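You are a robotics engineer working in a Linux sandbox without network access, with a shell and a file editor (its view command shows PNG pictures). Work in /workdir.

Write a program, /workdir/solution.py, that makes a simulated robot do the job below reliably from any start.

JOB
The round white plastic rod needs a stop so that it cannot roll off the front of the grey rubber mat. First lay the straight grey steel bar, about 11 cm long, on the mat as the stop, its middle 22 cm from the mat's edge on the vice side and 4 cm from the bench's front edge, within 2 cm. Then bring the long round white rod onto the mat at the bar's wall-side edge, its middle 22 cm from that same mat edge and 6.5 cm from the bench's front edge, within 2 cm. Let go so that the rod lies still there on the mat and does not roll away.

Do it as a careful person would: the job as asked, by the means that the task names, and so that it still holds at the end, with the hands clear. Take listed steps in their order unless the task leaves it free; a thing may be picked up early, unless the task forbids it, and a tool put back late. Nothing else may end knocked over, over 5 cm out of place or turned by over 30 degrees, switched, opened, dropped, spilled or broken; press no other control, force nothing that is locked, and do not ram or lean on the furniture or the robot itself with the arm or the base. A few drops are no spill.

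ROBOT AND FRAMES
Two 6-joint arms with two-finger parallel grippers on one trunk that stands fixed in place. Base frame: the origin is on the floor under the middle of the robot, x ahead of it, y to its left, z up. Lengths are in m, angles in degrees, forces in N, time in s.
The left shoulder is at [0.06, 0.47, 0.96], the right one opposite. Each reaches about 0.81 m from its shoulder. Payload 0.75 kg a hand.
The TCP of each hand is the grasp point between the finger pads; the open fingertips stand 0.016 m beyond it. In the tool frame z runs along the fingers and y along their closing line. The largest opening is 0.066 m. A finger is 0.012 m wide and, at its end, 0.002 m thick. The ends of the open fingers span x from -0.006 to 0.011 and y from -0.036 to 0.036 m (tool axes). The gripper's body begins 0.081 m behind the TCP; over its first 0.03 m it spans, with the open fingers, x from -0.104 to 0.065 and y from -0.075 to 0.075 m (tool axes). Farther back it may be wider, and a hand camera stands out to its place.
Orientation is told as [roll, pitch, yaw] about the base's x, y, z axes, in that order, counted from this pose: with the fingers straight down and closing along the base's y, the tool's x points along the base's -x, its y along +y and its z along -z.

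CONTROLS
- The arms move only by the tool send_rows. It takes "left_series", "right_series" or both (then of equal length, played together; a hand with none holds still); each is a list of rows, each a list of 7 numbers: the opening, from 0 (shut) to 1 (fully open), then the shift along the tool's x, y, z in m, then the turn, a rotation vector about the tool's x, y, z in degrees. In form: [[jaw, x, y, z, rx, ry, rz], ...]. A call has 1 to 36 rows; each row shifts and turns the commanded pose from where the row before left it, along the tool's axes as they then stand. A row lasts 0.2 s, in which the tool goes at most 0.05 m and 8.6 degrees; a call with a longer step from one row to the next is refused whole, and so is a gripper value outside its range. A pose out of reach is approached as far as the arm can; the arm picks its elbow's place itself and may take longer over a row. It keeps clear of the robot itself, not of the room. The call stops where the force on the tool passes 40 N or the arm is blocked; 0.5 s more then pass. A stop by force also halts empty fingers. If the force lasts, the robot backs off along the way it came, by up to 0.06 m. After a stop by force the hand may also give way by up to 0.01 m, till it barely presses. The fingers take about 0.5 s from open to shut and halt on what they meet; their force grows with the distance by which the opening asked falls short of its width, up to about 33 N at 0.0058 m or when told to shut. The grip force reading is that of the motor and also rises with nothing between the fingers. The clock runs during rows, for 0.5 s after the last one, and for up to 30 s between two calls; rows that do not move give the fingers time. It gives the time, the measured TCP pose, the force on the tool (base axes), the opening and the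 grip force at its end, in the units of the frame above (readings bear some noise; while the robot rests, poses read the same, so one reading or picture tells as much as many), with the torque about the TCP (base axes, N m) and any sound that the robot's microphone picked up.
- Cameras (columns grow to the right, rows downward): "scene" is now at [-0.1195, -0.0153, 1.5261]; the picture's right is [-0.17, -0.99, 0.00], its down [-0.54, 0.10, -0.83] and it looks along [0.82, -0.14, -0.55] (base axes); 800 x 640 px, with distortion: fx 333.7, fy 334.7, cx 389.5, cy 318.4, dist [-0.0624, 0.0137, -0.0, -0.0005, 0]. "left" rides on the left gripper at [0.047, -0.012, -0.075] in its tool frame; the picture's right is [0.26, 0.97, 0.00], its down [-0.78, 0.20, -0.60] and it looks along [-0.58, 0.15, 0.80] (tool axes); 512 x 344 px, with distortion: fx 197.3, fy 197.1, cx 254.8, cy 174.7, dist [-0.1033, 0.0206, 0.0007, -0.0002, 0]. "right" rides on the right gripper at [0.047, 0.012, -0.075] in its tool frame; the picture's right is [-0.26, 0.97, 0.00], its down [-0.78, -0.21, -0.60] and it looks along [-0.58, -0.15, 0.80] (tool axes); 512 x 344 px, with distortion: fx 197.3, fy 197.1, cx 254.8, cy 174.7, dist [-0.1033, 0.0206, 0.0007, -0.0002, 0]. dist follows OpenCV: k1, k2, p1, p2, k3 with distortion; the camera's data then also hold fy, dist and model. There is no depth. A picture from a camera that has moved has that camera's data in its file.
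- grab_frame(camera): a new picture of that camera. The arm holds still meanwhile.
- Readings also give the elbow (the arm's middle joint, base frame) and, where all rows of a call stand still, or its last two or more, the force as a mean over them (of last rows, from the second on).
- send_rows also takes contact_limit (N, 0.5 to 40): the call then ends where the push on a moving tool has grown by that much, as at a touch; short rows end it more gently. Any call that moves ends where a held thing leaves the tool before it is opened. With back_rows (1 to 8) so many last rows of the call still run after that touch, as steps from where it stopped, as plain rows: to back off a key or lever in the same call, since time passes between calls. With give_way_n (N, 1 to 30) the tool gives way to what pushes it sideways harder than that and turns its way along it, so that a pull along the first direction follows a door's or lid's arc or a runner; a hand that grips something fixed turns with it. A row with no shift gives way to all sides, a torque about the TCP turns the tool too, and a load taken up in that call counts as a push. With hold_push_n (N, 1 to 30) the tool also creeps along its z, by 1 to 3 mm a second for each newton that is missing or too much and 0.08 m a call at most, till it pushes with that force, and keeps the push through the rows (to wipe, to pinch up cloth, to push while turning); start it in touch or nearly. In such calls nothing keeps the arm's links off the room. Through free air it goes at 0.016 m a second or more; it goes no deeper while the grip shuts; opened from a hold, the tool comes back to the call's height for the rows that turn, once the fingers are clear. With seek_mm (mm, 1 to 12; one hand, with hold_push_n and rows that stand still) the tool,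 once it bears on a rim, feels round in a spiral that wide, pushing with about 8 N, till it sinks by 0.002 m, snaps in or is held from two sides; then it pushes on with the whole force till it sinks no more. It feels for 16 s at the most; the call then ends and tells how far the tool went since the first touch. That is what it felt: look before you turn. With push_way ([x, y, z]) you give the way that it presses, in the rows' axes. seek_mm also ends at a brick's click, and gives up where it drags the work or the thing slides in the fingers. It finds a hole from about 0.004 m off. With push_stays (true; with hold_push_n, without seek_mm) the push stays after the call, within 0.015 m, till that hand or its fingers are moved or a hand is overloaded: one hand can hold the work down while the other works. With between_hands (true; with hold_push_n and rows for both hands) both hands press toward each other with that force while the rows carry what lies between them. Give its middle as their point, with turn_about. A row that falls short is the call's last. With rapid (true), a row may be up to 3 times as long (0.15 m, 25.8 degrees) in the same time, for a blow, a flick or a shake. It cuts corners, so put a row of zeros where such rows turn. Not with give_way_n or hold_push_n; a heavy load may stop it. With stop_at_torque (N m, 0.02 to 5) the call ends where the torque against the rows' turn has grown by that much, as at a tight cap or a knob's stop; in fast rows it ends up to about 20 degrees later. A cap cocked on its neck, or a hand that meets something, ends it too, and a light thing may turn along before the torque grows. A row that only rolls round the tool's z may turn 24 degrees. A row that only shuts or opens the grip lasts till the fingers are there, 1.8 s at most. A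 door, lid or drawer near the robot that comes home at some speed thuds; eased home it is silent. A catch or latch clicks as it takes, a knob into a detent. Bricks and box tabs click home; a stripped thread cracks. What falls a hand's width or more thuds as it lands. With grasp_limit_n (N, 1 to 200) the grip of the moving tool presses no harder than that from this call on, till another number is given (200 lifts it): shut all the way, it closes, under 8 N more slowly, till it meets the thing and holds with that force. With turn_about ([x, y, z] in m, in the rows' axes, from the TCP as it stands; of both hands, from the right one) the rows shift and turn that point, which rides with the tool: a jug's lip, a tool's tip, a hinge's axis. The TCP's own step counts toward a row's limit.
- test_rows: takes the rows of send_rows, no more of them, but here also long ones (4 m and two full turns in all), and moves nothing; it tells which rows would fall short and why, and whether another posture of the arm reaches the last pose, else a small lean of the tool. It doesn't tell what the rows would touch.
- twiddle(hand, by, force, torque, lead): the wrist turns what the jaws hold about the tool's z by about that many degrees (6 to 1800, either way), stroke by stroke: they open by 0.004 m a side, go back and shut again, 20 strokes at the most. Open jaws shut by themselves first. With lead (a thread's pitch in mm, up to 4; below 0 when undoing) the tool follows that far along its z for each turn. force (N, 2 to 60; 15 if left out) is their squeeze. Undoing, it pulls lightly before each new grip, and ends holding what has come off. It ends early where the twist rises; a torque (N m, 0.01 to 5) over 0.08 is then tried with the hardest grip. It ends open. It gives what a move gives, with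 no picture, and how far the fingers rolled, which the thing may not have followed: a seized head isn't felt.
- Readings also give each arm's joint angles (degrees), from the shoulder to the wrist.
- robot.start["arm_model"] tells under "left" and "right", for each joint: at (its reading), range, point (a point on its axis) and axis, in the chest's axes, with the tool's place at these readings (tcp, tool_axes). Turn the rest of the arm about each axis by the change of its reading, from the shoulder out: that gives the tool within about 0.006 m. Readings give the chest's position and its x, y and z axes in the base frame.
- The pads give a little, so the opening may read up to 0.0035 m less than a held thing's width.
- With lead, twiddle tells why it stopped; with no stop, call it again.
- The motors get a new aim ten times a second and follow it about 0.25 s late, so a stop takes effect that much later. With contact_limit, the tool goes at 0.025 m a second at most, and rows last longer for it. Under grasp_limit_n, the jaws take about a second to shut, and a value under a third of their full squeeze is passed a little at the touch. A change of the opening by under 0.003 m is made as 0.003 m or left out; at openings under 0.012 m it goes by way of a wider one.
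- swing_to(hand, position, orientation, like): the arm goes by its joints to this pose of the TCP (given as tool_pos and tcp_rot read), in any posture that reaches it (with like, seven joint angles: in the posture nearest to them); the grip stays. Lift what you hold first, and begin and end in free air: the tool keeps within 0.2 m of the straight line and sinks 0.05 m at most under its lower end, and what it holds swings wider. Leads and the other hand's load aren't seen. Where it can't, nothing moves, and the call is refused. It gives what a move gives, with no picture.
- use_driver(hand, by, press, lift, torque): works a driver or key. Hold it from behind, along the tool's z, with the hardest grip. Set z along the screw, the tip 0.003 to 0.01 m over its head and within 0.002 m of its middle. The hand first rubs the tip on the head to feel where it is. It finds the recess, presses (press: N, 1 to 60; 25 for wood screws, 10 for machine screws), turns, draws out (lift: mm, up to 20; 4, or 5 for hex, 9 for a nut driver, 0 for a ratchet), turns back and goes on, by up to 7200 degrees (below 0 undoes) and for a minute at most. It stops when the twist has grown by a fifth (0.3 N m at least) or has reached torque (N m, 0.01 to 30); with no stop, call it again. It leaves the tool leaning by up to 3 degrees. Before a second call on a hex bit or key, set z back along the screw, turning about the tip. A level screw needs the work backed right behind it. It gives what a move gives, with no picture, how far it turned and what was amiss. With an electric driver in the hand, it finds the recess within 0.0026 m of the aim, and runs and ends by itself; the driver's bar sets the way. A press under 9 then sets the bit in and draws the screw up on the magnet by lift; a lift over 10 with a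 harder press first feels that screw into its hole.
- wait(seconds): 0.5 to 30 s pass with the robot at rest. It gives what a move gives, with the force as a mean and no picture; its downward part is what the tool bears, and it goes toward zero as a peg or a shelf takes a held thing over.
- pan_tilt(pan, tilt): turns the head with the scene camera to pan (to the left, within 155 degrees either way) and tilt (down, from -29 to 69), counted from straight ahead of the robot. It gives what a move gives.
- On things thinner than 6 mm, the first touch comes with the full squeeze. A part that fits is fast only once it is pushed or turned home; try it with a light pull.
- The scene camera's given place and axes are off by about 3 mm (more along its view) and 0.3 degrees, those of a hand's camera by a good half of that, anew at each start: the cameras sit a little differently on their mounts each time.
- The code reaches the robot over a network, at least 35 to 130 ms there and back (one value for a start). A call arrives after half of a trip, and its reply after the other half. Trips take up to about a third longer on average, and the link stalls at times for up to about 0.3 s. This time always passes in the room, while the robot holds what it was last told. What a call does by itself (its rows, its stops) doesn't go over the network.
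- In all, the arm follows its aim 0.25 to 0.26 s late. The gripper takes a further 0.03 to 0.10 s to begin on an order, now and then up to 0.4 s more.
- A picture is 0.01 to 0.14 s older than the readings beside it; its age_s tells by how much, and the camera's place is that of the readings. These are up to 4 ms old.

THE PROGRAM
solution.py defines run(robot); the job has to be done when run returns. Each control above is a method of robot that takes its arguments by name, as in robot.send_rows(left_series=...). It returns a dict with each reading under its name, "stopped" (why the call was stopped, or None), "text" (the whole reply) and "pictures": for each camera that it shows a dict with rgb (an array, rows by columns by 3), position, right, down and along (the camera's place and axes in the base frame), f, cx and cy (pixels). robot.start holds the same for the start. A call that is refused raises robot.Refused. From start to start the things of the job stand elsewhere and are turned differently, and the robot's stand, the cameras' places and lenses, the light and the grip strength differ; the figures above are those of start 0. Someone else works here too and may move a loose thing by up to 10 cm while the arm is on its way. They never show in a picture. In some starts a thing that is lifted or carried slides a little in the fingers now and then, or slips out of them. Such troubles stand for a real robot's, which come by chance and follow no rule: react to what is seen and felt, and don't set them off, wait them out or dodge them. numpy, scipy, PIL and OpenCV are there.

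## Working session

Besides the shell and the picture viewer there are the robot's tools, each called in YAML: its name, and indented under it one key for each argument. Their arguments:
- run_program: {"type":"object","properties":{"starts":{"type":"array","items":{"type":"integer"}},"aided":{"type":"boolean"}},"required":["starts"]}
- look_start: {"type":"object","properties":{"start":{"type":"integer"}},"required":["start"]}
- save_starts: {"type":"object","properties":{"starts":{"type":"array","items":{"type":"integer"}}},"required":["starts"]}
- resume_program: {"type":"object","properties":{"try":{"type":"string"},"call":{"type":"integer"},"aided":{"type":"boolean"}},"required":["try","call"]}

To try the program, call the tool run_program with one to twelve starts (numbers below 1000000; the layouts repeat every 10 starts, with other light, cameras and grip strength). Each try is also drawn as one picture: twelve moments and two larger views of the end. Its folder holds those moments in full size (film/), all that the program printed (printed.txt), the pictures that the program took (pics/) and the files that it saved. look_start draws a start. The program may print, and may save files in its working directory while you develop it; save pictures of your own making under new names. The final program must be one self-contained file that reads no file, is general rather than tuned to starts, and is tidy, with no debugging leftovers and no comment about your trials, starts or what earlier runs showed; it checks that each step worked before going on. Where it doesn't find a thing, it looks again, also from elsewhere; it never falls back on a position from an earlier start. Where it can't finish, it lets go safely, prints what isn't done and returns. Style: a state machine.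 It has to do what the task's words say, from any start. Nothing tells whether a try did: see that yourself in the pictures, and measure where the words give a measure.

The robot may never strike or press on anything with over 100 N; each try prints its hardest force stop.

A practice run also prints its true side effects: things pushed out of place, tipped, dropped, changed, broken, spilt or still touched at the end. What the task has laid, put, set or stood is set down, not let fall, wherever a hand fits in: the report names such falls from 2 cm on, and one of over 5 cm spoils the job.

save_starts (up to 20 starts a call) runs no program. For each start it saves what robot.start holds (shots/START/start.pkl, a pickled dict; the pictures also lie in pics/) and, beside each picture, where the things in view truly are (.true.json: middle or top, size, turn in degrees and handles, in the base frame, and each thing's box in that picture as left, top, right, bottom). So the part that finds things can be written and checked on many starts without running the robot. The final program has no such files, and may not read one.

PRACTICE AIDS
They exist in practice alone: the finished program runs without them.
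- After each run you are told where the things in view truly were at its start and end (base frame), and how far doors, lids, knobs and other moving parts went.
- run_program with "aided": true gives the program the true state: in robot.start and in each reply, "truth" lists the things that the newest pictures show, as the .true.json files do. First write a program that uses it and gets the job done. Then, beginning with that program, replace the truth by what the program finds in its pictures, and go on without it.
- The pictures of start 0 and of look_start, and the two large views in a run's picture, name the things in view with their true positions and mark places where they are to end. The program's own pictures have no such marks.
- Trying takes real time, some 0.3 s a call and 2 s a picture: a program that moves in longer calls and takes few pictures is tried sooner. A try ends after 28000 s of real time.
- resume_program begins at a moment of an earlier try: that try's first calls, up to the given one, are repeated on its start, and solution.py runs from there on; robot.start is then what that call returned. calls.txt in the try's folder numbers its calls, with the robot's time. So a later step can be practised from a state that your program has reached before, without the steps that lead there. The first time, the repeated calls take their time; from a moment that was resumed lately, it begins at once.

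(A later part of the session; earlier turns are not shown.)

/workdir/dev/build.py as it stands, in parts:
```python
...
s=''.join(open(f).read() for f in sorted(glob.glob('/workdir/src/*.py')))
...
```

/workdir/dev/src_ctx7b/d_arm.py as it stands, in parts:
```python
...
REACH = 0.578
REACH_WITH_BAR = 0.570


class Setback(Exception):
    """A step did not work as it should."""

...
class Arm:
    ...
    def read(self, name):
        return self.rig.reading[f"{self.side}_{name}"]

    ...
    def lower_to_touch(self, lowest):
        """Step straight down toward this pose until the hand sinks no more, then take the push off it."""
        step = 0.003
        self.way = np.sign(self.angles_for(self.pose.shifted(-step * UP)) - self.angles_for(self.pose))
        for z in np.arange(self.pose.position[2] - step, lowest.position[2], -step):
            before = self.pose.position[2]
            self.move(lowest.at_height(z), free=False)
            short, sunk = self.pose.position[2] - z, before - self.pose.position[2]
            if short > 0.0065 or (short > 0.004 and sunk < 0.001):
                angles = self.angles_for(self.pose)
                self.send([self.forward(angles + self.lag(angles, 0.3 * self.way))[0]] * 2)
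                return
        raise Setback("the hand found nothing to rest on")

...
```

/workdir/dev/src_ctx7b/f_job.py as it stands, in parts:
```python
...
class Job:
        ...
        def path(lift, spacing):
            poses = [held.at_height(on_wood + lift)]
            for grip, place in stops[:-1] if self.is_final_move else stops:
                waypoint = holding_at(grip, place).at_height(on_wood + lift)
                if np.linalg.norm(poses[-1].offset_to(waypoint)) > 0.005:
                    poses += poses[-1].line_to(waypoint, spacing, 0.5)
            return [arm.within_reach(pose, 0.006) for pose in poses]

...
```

```bash
cd /workdir && cat src/b_fit.py src/c_scene.py
```

```text
# ---------------------------------------------------------------- pictures

class View:
    """One picture with its camera, and the parts of it that are hidden."""

    def __init__(self, picture):
        self.rgb = picture["rgb"].astype(np.float32)
        self.position = np.array(picture["position"], np.float32)
        self.axes = np.array([picture["right"], picture["down"], picture["along"]], np.float32)
        self.lens = [float(picture["f"]), float(picture.get("fy", picture["f"])),
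                     float(picture["cx"]), float(picture["cy"])]
        self.dist = [float(k) for k in picture.get("dist", np.zeros(5))]
        self.clear = np.zeros(self.rgb.shape[:2], np.float32)
        self.clear[3:-3, 3:-3] = 1

    def restore_highlights(self):
        """Wood that is too bright for the camera loses its red first, then its green. Each follows from the next.

        Most of the head's picture is grey, which tells the colour cast. What lacks even its blue is whiter still.
        """
        cast = np.median(self.rgb / (self.rgb.mean(-1, keepdims=True) + 1), (0, 1))
        red, green, blue = np.moveaxis(self.rgb, -1, 0)
        clipped = np.clip((self.rgb - 240) / 10, 0, 1)
        blue += 40 * clipped[..., 2]
        green += clipped[..., 1] * np.maximum(1.16 * blue * cast[1] / cast[2] - green, 0)
        red += clipped[..., 0] * np.maximum(1.10 * green * cast[0] / cast[1] - red, 0)
        return self

    def project(self, points):
        """Pixels of base-frame points; points beside or behind the camera fall far outside."""
        seen = (np.asarray(points, np.float32) - self.position).reshape(-1, 3) @ self.axes.T
        depth = np.maximum(seen[:, 2], 0.45 * np.hypot(seen[:, 0], seen[:, 1]) + 1e-6)
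        x, y = seen[:, 0] / depth, seen[:, 1] / depth
        k1, k2, p1, p2, k3 = self.dist
        fx, fy, cx, cy = self.lens
        r2 = x * x + y * y
        gain = 1 + r2 * (k1 + r2 * (k2 + r2 * k3))
        pixels = np.stack([fx * (x * gain + 2 * p1 * x * y + p2 * (r2 + 2 * x * x)) + cx,
                           fy * (y * gain + 2 * p2 * x * y + p1 * (r2 + 2 * y * y)) + cy], -1)
        return pixels.reshape(np.shape(points)[:-1] + (2,))

    def sample(self, image, points):
        """Values of an image at a two-dimensional array of base-frame points."""
        return cv2.remap(image, self.project(points), None, cv2.INTER_LINEAR)

    def hide(self, corners, margin):
        """Mark what lies behind a convex solid as hidden, with a margin in pixels."""
        hull = cv2.convexHull(np.round(self.project(between_corners(corners))).astype(np.int32))
        cv2.fillConvexPoly(self.clear, hull, 0)
        if margin:
            cv2.polylines(self.clear, [hull], True, 0, 2 * margin)


# How far a fit may stray in rise, pitch and roll.
LYING = (0.0005, 0.005, 0.005)
HELD = (0.002, 0.03, 0.01)
FROM_HAND = (0.004, 0.06, 0.06)


class Outline:
    """Fits the outline of the bar or the rod to the edges in a view.

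    A guess is (along, across, turn, rise, pitch, roll), counted from an expected place. The last three
    take up the error of the camera's given pose and the tilt of a thing that is held.
    """
    SAMPLES = 14
    BATCH = 4000

    def __init__(self, view, thing, expected, slack):
        self.view, self.thing, self.expected, self.slack = view, thing, expected, np.array(slack)
        around = expected.middle + np.mgrid[-0.08:0.08:15j, -0.08:0.08:15j, 0:1].reshape(3, 1, -1).T
        shown = view.sample(view.clear, around)[:, 0] > 0.5
        level = np.median(view.sample(view.rgb, around)[shown]) if shown.any() else 128
        headroom = view.rgb.max() + 15 - level  # Against a bright surface, edges cannot be stronger than this.
        level = max(min(level, 3 * headroom), 40)
        red, green, blue = np.moveaxis(view.rgb / np.float32(level), -1, 0)
        self.channels = [blue] if thing is ROD else [(red + green + blue) / 3, 1.5 * (red - blue)]
        self.maps = {}

    def gradients(self, blur):
        """The rod is whiter than all around it, so its edges have a sign. The bar mirrors, so its have none."""
        if blur not in self.maps:
            smooth = [cv2.GaussianBlur(channel, (0, 0), blur) for channel in self.channels]
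            gain = 2.5 * np.hypot(blur, 0.9) / 8
            slopes = [(cv2.Sobel(s, -1, 1, 0, scale=gain), cv2.Sobel(s, -1, 0, 1, scale=gain)) for s in smooth]
            if self.thing is ROD:
                layers = [*slopes[0], np.zeros_like(smooth[0])]
            else:
                layers = [sum(s[i] * s[j] for s in slopes) for i, j in ((0, 0), (0, 1), (1, 1))]
            self.maps[blur] = np.dstack(layers + [self.view.clear])
        return self.maps[blur]

    def frames(self, guesses):
        place = self.expected
        middle = place.middle + guesses[:, [0, 1, 3]] @ np.array([place.axis, place.across, UP])
        angles = np.column_stack([place.angle + guesses[:, 2], guesses[:, 4], guesses[:, 5]])
        return middle, np.moveaxis(Rotation.from_euler("ZYX", angles).as_matrix(), -1, 0)

    def edges(self, guesses):
        """Each edge as (start, end, weight), running clockwise around the thing as the camera sees it."""
        middle, (along, across, up) = self.frames(guesses)
        sight = self.view.position - middle
        half_length = along * self.thing.length / 2
        if self.thing is ROD:
            across = np.cross(sight, along)
            across /= np.linalg.norm(across, axis=1, keepdims=True)
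            top = middle
        else:
            top = middle + up * self.thing.height / 2
        half_width = across * self.thing.width / 2
        ring = [top + a * half_length + b * half_width for a, b in ((-1, 1), (1, 1), (1, -1), (-1, -1))]
        edges = []
        for i, outward in enumerate((across, along, -across, -along)):
            start, end = ring[i], ring[(i + 1) % 4]
            weight = np.full(len(guesses), 0.4 if i % 2 else 1.0)
            if self.thing is BAR:
                ray = self.view.position - (start + end) / 2
                facing = np.clip(4 * np.sum(ray * outward, 1) / np.linalg.norm(ray, axis=1) - 0.3, 0, 1)
                drop = up * self.thing.height
                edges.append((start - drop, end - drop, weight * facing / 2))
                weight = weight * (1 - facing / 2)
            edges.append((start, end, weight))
        return [edge for edge in edges if edge[2].any()]

    def evidence(self, guesses, blur):
        """Up to 1 where a clear edge lies all along the outline, below 0 where there is none; and the share in view."""
        share = np.linspace(0.06, 0.94, self.SAMPLES, dtype=np.float32)[:, None]
        total = shown = 0
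        for start, end, weight in self.edges(guesses):
            steps = share if np.linalg.norm(end[0] - start[0]) > 0.05 else share[3:-2:4]
            start, end = start.astype(np.float32)[:, None], end.astype(np.float32)[:, None]
            pixels = self.view.project(start + (end - start) * steps)
            tangent = np.gradient(pixels, axis=1)
            tangent /= np.hypot(tangent[..., 0], tangent[..., 1])[..., None] + 1e-6
            nx, ny = -tangent[..., 1], tangent[..., 0]
            a, b, c, clear = np.moveaxis(cv2.remap(self.gradients(blur), pixels, None, cv2.INTER_LINEAR), -1, 0)
            if self.thing is ROD:
                contrast = np.maximum(a * nx + b * ny, 0)
            else:
                contrast = np.sqrt(np.maximum(a * nx * nx + 2 * b * nx * ny + c * ny * ny, 0))
            total = total + weight * np.mean(clear * (contrast - 0.08) / (contrast + 0.08), 1)
            shown = shown + weight * np.mean(clear, 1)
        return total / 2.8, shown / 2.8

    def merit(self, guesses, blur, limits):
        """The evidence, less a price for straying that rises steeply beyond the limits."""
        parts = [self.evidence(guesses[i:i + self.BATCH], blur)[0] for i in range(0, len(guesses), self.BATCH)]
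        straying = 2 * (guesses[:, :3] / limits) ** 4 + (guesses[:, 3:] / self.slack) ** 2
        return np.concatenate(parts) - 0.01 * straying.sum(1)

    def fit(self, along, across, turn):
        """The best place within these ranges of the expected one."""
        pixel = np.linalg.norm(self.view.position - self.expected.middle) / self.view.lens[0]
        coarse = float(np.clip(0.002 / pixel, 0.8, 2.5))
        step = np.array([0.004, 0.002, 0.004 / self.thing.length])
        ranges = [np.arange(-np.ceil(r / s), np.ceil(r / s) + 1) * s for r, s in zip((along, across, turn), step)]
        grid = np.stack(np.meshgrid(*ranges, [0], [0], [0], indexing="ij"), -1).reshape(-1, 6)
        limits = grid[-1, :3] + step
        merit = self.merit(grid, coarse, limits)
        random = np.random.default_rng(0)
        results = []
        for _ in range(3):
            seed = grid[np.argmax(merit)]
            merit[np.all(np.abs(grid[:, :3] - seed[:3]) <= 2.5 * step, 1)] = -np.inf
            guess, spread = seed, np.diag(np.r_[step, 0.6 * self.slack] ** 2)
            for blur in [coarse] * 3 + [0.8] * 9:
                guesses = guess + random.standard_normal((300, 6)) @ np.linalg.cholesky(spread).T
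                best = guesses[np.argsort(-self.merit(guesses, blur, limits))[:30]]
                spread = 0.25 * spread + 0.75 * (best - guess).T @ (best - guess) / len(best)
                guess = best.mean(0)
            results.append((self.merit(guess[None], 0.8, limits)[0], guess))
        score, guess = max(results, key=lambda result: result[0])
        score /= max(self.evidence(guess[None], 0.8)[1][0], 0.4)
        return Place(self.frames(guess[None])[0][0], self.expected.angle + guess[2], float(score))


class ShadedOutline(Outline):
    """For the bar in the head's camera, where its near face is darker than its top and the surface before it.

    Its far edge can be so faint that, by edges alone, a place one width nearer would fit as well.
    """

    def merit(self, guesses, blur, limits):
        middle, (along, across, up) = self.frames(guesses)
        near = across * np.sign(np.sum(across * (self.view.position - middle), 1, keepdims=True)) * BAR.width
        lengthwise = np.linspace(-0.35, 0.35, 7)[:, None] * BAR.length * along[:, None]
        top, face, before = (
            self.view.sample(self.channels[0], (middle + out * near + rise * BAR.height * up)[:, None] + lengthwise)
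            for out, rise in ((0.0, 0.5), (0.5, 0.0), (0.8, -0.5)))
        too_light = np.mean(face - np.minimum(top, before), 1)
        return super().merit(guesses, blur, limits) - np.clip(2 * too_light, 0, 0.4)


# ---------------------------------------------------------------- the bench

@dataclass(frozen=True)
class Bench:
    """The corner where the mat's edge meets the front edge, and the angle of u."""
    corner: np.ndarray
    angle: float

    def point(self, u, v, z):
        return self.corner + np.stack(np.broadcast_arrays(u, v, z), -1) @ turn_about_up(self.angle).T

    def coordinates(self, points):
        return (points - self.corner) @ turn_about_up(self.angle)

    def surface(self, point):
        return MAT_Z if self.coordinates(point)[1] < 0 else BENCH_Z

    def place(self, thing, u, v):
        """The thing lying here, parallel to the front edge."""
        return Place(self.point(u, v, (MAT_Z if v < 0 else BENCH_Z) + thing.height / 2), self.angle + np.pi / 2)


def plan_view(view, bench, us, vs, z):
    """The picture redrawn from above, rows along u and columns along v, as logarithms of its colours."""
    points = bench.point(us[:, None], vs[None], z)
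    return np.log(view.sample(view.rgb, points) + 15), view.sample(view.clear, points) > 0.5


def warmth(photo):
    return photo[..., 0] - photo[..., 2]


def box_means(image, cell):
    """A function that gives, for every cell, the image's mean over a box placed relative to that cell."""
    def mean(u0, u1, v0, v1):
        rows, columns = max(round((u1 - u0) / cell), 1), max(round((v1 - v0) / cell), 1)
        blurred = cv2.blur(image, (columns, rows), anchor=(0, 0))
        return np.roll(blurred, (-round(u0 / cell), -round(v0 / cell)), (0, 1))
    return mean


def distinct(found, position, distance, count):
    """The first few of the found that lie at least this far apart."""
    kept = []
    for item in found:
        if len(kept) < count and all(np.linalg.norm(position(item) - position(other)) > distance for other in kept):
            kept.append(item)
    return kept


def likely_benches(view):
    """The few spots with warm wood to their left, even grey mat to their right and darkness in front."""
    cell = 0.004
    us, vs = np.arange(0.05, 0.95, cell), np.arange(-1.1, 1.1, cell)
    wood, mat = (0.0, 0.10, 0.0, 0.16), (0.0, 0.08, -0.30, 0.0)
    found = []
    for angle in np.radians([-12, -6, 0, 6, 12]):
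        frame = Bench(np.zeros(3), angle)
        photo, shown = plan_view(view, frame, us, vs, BENCH_Z)
        light, warm = box_means(photo.mean(-1), cell), box_means(warmth(photo), cell)
        mottle = np.sqrt(np.maximum(box_means(warmth(photo) ** 2, cell)(*mat) - warm(*mat) ** 2, 0))
        signs = [warm(*wood) - warm(*mat) - 2 * mottle,
                 light(0.0, 0.02, 0.0, 0.16) - light(-0.02, 0.0, 0.0, 0.16),
                 light(0.01, 0.04, -0.30, 0.0) - light(-0.03, 0.0, -0.30, 0.0),
                 box_means(shown.astype(np.float32), cell)(-0.04, 0.10, -0.30, 0.16) > 0.9]
        score = np.prod(np.maximum(signs, 0), 0)
        for i, j in np.argwhere((score == cv2.dilate(score, np.ones((25, 25)))) & (score > 0.02)):
            found.append((score[i, j], Bench(frame.point(us[i], vs[j], 0.0), angle)))
    return distinct([bench for _, bench in sorted(found, key=lambda item: -item[0])], attrgetter("corner"), 0.1, 4)


def steepest_rise(profiles, positions):
    """Where each column of profiles rises most steeply."""
    return positions[np.argmax(cv2.Sobel(cv2.GaussianBlur(profiles, (1, 0), 1.5), -1, 0, 1, ksize=1), 0)]


def fit_front_edge(view, bench, wooden):
    """The bench turned and shifted onto the line where wood meets darkness, and how many points lie on it."""
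    us, vs = np.arange(-0.025, 0.025, 0.001), np.arange(-1.0, 0.9, 0.005)
    photo, shown = plan_view(view, bench, us, vs, BENCH_Z)
    light = photo.mean(-1)
    usable = shown.all(0) & (warmth(photo)[-12:].mean(0) > wooden) & (light[-12:].mean(0) - light[:12].mean(0) > 0.5)
    if usable.sum() < 5:
        return bench, 0
    front = np.column_stack([vs, steepest_rise(light, us)])[usable].astype(np.float32)
    dv, du, v, u = cv2.fitLine(front, cv2.DIST_WELSCH, 0.002, 1e-5, 1e-5).ravel().astype(float)
    support = np.sum(np.abs((front - (v, u)) @ (du, -dv)) < 0.002)
    return Bench(bench.point(u - v * du / dv, 0.0, 0.0), bench.angle - np.arctan(du / dv)), support


def fit_bench(view, rough):
    """The exact corner near a rough one, or None where the two edges are not there."""
    wooden = wood_threshold(view, rough)
    fits = [fit_front_edge(view, replace(rough, angle=rough.angle + turn), wooden)
            for turn in np.radians(np.arange(-9, 10, 1.5))]
    bench, support = fit_front_edge(view, max(fits, key=lambda fit: fit[1])[0], wooden)
    vs = np.arange(-0.025, 0.025, 0.001)
    edge_z = BENCH_Z if bench.coordinates(view.position)[1] > 0 else MAT_Z
    photo, shown = plan_view(view, bench, np.arange(0.01, 0.12, 0.002), vs, edge_z)
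    warm = warmth(photo)
    usable = shown.all(1) & (warm[:, -8:].mean(1) > wooden) & (warm[:, :8].mean(1) < wooden)
    if support < 40 or usable.sum() < 15:
        return None
    side = np.median(steepest_rise(np.ascontiguousarray(warm.T), vs)[usable])
    return replace(bench, corner=bench.point(0.0, side, 0.0))


def find_bench(view):
    return next(filter(None, (fit_bench(view, rough) for rough in likely_benches(view))), None)


def wood_threshold(view, bench):
    return np.mean([warmth(colour) for colour in surface_colours(view, bench)])


def surface_colours(view, bench):
    """The colours of the bare wood and of the mat in this picture."""
    us = np.arange(0.01, 0.19, 0.004)
    return [np.median(plan_view(view, bench, us, vs, BENCH_Z)[0], (0, 1))
            for vs in (np.arange(0.01, 0.20, 0.004), np.arange(-0.45, -0.02, 0.004))]


class Obstacles:
    """What the hands keep clear of, in bench coordinates: the vice, the can behind it, and the grinder."""

    # From the near edge of the vice's base plate: its plate, jaws, work, body and foot, then the things at the wall.
    AT_VICE = np.array([[(-0.005, 0.000, 0.0), (0.175, 0.200, 0.886)],
                        [(-0.150, 0.030, 0.0), (0.020, 0.170, 1.005)],
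                        [(-0.045, 0.070, 0.0), (0.010, 0.125, 1.042)],
                        [(0.020, 0.050, 0.0), (0.170, 0.150, 1.005)],
                        [(0.010, 0.018, 0.0), (0.130, 0.180, 0.910)],
                        [(0.310, -1.000, 0.0), (0.600, 0.500, 1.100)]])
    CAN_U, CAN_RADIUS = 0.300, 0.060
    # From the grinder's handle toward its hose, as (from, to, height, radius): disc, spindle, body, lever, hose.
    ALONG_GRINDER = np.array([(-0.126, -0.124, 0.909, 0.026), (-0.120, -0.060, 0.909, 0.009),
                              (-0.055, 0.070, 0.909, 0.021), (-0.025, 0.075, 0.943, 0.011),
                              (0.070, 0.330, 0.905, 0.012)])

    def __init__(self, view, bench):
        self.bench = bench
        self.vice = self.find_vice(view)
        self.boxes = self.AT_VICE + (0.0, self.vice, 0.0)
        self.grinder = self.find_grinder(view)

    def find_vice(self, view):
        """Where the bare wood beside the mat ends."""
        vs = np.arange(0.05, 0.50, 0.002)
        photo, _ = plan_view(view, self.bench, np.arange(0.02, 0.17, 0.002), vs, BENCH_Z)
        covered = np.mean(warmth(photo) > wood_threshold(view, self.bench), 0) < 0.25
        return vs[np.argmax(covered)] if covered.any() else vs[-1]

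    def find_grinder(self, view):
        """The middle of its purple handle and the direction to its red hose, or None."""
        us, vs = np.arange(0.03, 0.30, 0.003), np.arange(-0.50, 0.15, 0.003)
        photo, shown = plan_view(view, self.bench, us, vs, self.ALONG_GRINDER[0, 2])
        red, green, blue = np.moveaxis(photo - surface_colours(view, self.bench)[1], -1, 0)
        cells = np.stack(np.meshgrid(us, vs, indexing="ij"), -1)
        purple = cells[shown & (red - green > 0.25) & (blue - green > 0.12) & (red - blue < 0.45)]
        if len(purple) < 80:
            return None
        handle = np.median(purple, 0)
        hose = cells[shown & (red - green > 0.6) & (red - blue > 0.6)] - handle
        hose = hose[np.abs(np.linalg.norm(hose, axis=1) - 0.20) < 0.05]
        return (handle, np.median(hose, 0) / np.linalg.norm(np.median(hose, 0))) if len(hose) > 30 else None

    def clearance(self, points):
        """The least distance of these base-frame points from the obstacles, below 0 inside of one."""
        points = self.bench.coordinates(points)[:, None]
        beyond = np.maximum(self.boxes[:, 0] - points, points - self.boxes[:, 1])
        least = np.min(np.linalg.norm(np.maximum(beyond, 0), axis=-1) + np.minimum(beyond.max(-1), 0))
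        least = min(least, np.linalg.norm(points[..., :2] - (self.CAN_U, self.vice), axis=-1).min() - self.CAN_RADIUS)
        if self.grinder is None:
            return least
        (handle, (du, dv)), (first, last, height, radius) = self.grinder, self.ALONG_GRINDER.T
        along, aside = (points[..., :2] - handle) @ (du, dv), (points[..., :2] - handle) @ (dv, -du)
        squares = (along - np.clip(along, first, last)) ** 2 + aside ** 2 + (points[..., 2] - height) ** 2
        return min(least, np.min(np.sqrt(squares) - radius))


def rod_score(blue, grey, cell):
    """How well a thin white line of the rod's length, lying along the rows among grey things, fits each cell."""
    half = ROD.length / 2
    blue, grey = box_means(blue, cell), box_means(grey, cell)
    beside = np.maximum(blue(-0.012, -0.008, 0, cell), blue(0.010, 0.014, 0, cell))
    ridge = box_means(np.clip((blue(-cell, 2 * cell, 0, cell) - beside) / 0.12, 0, 1), cell)
    beyond = (ridge(0, cell, half + 0.006, half + 0.036) + ridge(0, cell, -half - 0.036, -half - 0.006)) / 2
    calm = np.maximum(grey(-0.040, -0.010, -half, half), grey(0.010, 0.040, -half, half))
    return (ridge(0, cell, -half, half) - beyond) * calm ** 2


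def bar_score(odd, grey, cell):
    """How well a grey strip of the bar's size, lying along the rows with bare surface around, fits each cell."""
    half = BAR.length / 2
    steel, odd = box_means(odd * grey, cell), box_means(odd, cell)
    around = [(-0.040, -0.026, -half, half), (0.024, 0.038, -half, half),
              (-0.016, 0.016, half + 0.008, half + 0.028), (-0.016, 0.016, -half - 0.028, -half - 0.008)]
    return steel(-0.018, 0.018, -half, half) - np.mean([odd(*box) for box in around], 0)


def likely_places(view, bench, vice, thing):
    """The few places between the vice and the middle of the mat that look most like the thing."""
    cell, size = 0.002, 440
    steps = (np.arange(size) - size / 2) * cell
    square = Bench(bench.point(0.10, -0.06, 0.0), bench.angle)
    photo, _ = plan_view(view, square, steps, steps, (BENCH_Z + MAT_Z + thing.height) / 2)
    u, v, _ = np.moveaxis(bench.coordinates(square.point(steps[:, None], steps[None], 0.0)), -1, 0)
    wood, mat = surface_colours(view, bench)
    change = photo - np.where(v[..., None] > 0, wood, mat)
    odd = np.clip((np.hypot(change.mean(-1), 1.3 * warmth(change)) - 0.08) / 0.12, 0, 1)
    light, warm = (photo - mat).mean(-1), warmth(photo - mat)
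    grey = (np.abs(warm - 0.18) < 0.3) & (np.abs((photo - mat)[..., 1] - light) < 0.06)
    grey &= (light > -0.5) & (light < (0.5 if thing is ROD else 0.9))  # The bar's top may glare.
    allowed = (u > 0.01) & (u < 0.26) & (v > -0.40) & (v < vice)
    layers = np.dstack([photo[..., 2] if thing is ROD else odd, grey, allowed]).astype(np.float32)
    found = []
    for turn in np.arange(-90, 90, 2.0):
        frame = replace(square, angle=bench.angle + np.radians(turn))
        turned = cv2.warpAffine(layers, cv2.getRotationMatrix2D((size / 2, size / 2), -turn, 1), (size, size))
        look, grey, allowed = cv2.split(turned)
        score = (rod_score if thing is ROD else bar_score)(look, grey, cell) * allowed
        for i, j in np.argwhere((score == cv2.dilate(score, np.ones((15, 31)))) & (score > 0.15)):
            point = frame.point(steps[i], steps[j], 0.0)
            point[2] = bench.surface(point) + thing.height / 2
            found.append(Place(point, frame.angle + np.pi / 2, score[i, j]))
    return distinct(sorted(found, key=lambda place: -place.score), attrgetter("middle"), 0.05, 4)


def find_thing(view, bench, vice, thing, behind=None):
    """The likely place whose outline fits best, or None. The bar may hide some of a rod that lies behind it."""
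    likely = likely_places(view, bench, vice, thing)
    if behind:
        view.hide(behind.corners(BAR), 0)
    outline, ranges, least_score = ((Outline, (0.03, 0.008, 0.08), 1.3) if thing is ROD
                                    else (ShadedOutline, (0.02, 0.018, 0.55), 0.92))
    found = []
    for guess in likely:
        place = outline(view, thing, guess, LYING).fit(*ranges)
        if place.score > 0.35 and bench.coordinates(place.middle)[0] > 0.012:
            found.append(replace(place, score=place.score + guess.score))
    best = max(found, key=lambda place: place.score, default=None)
    return best if best and best.score > least_score else None
```

```bash
cd /workdir && python - <<'E'
import sys; sys.path.insert(0,'dev')
p='src/d_arm.py'; s=open(p).read()
a='''            if short > 0.0065 or (short > 0.004 and sunk < 0.001):
'''
b='''            pressing = short > 0.004 or self.read("contact_force")[2] > TOUCH_FORCE
            if short > 0.0065 or (pressing and sunk < 0.001):
'''
assert s.count(a)==1; s=s.replace(a,b)
a='''REACH_WITH_BAR = 0.570
'''
b='''REACH_WITH_BAR = 0.570

# More upward force than the joints' friction accounts for. A folded arm is stiff, and reaches it before it lags.
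TOUCH_FORCE = 16.0
'''
assert s.count(a)==1; s=s.replace(a,b)
open(p,'w').write(s)
E
python dev/build.py && cp -r src dev/src_ctx8a
```

```text
1535 lines
```

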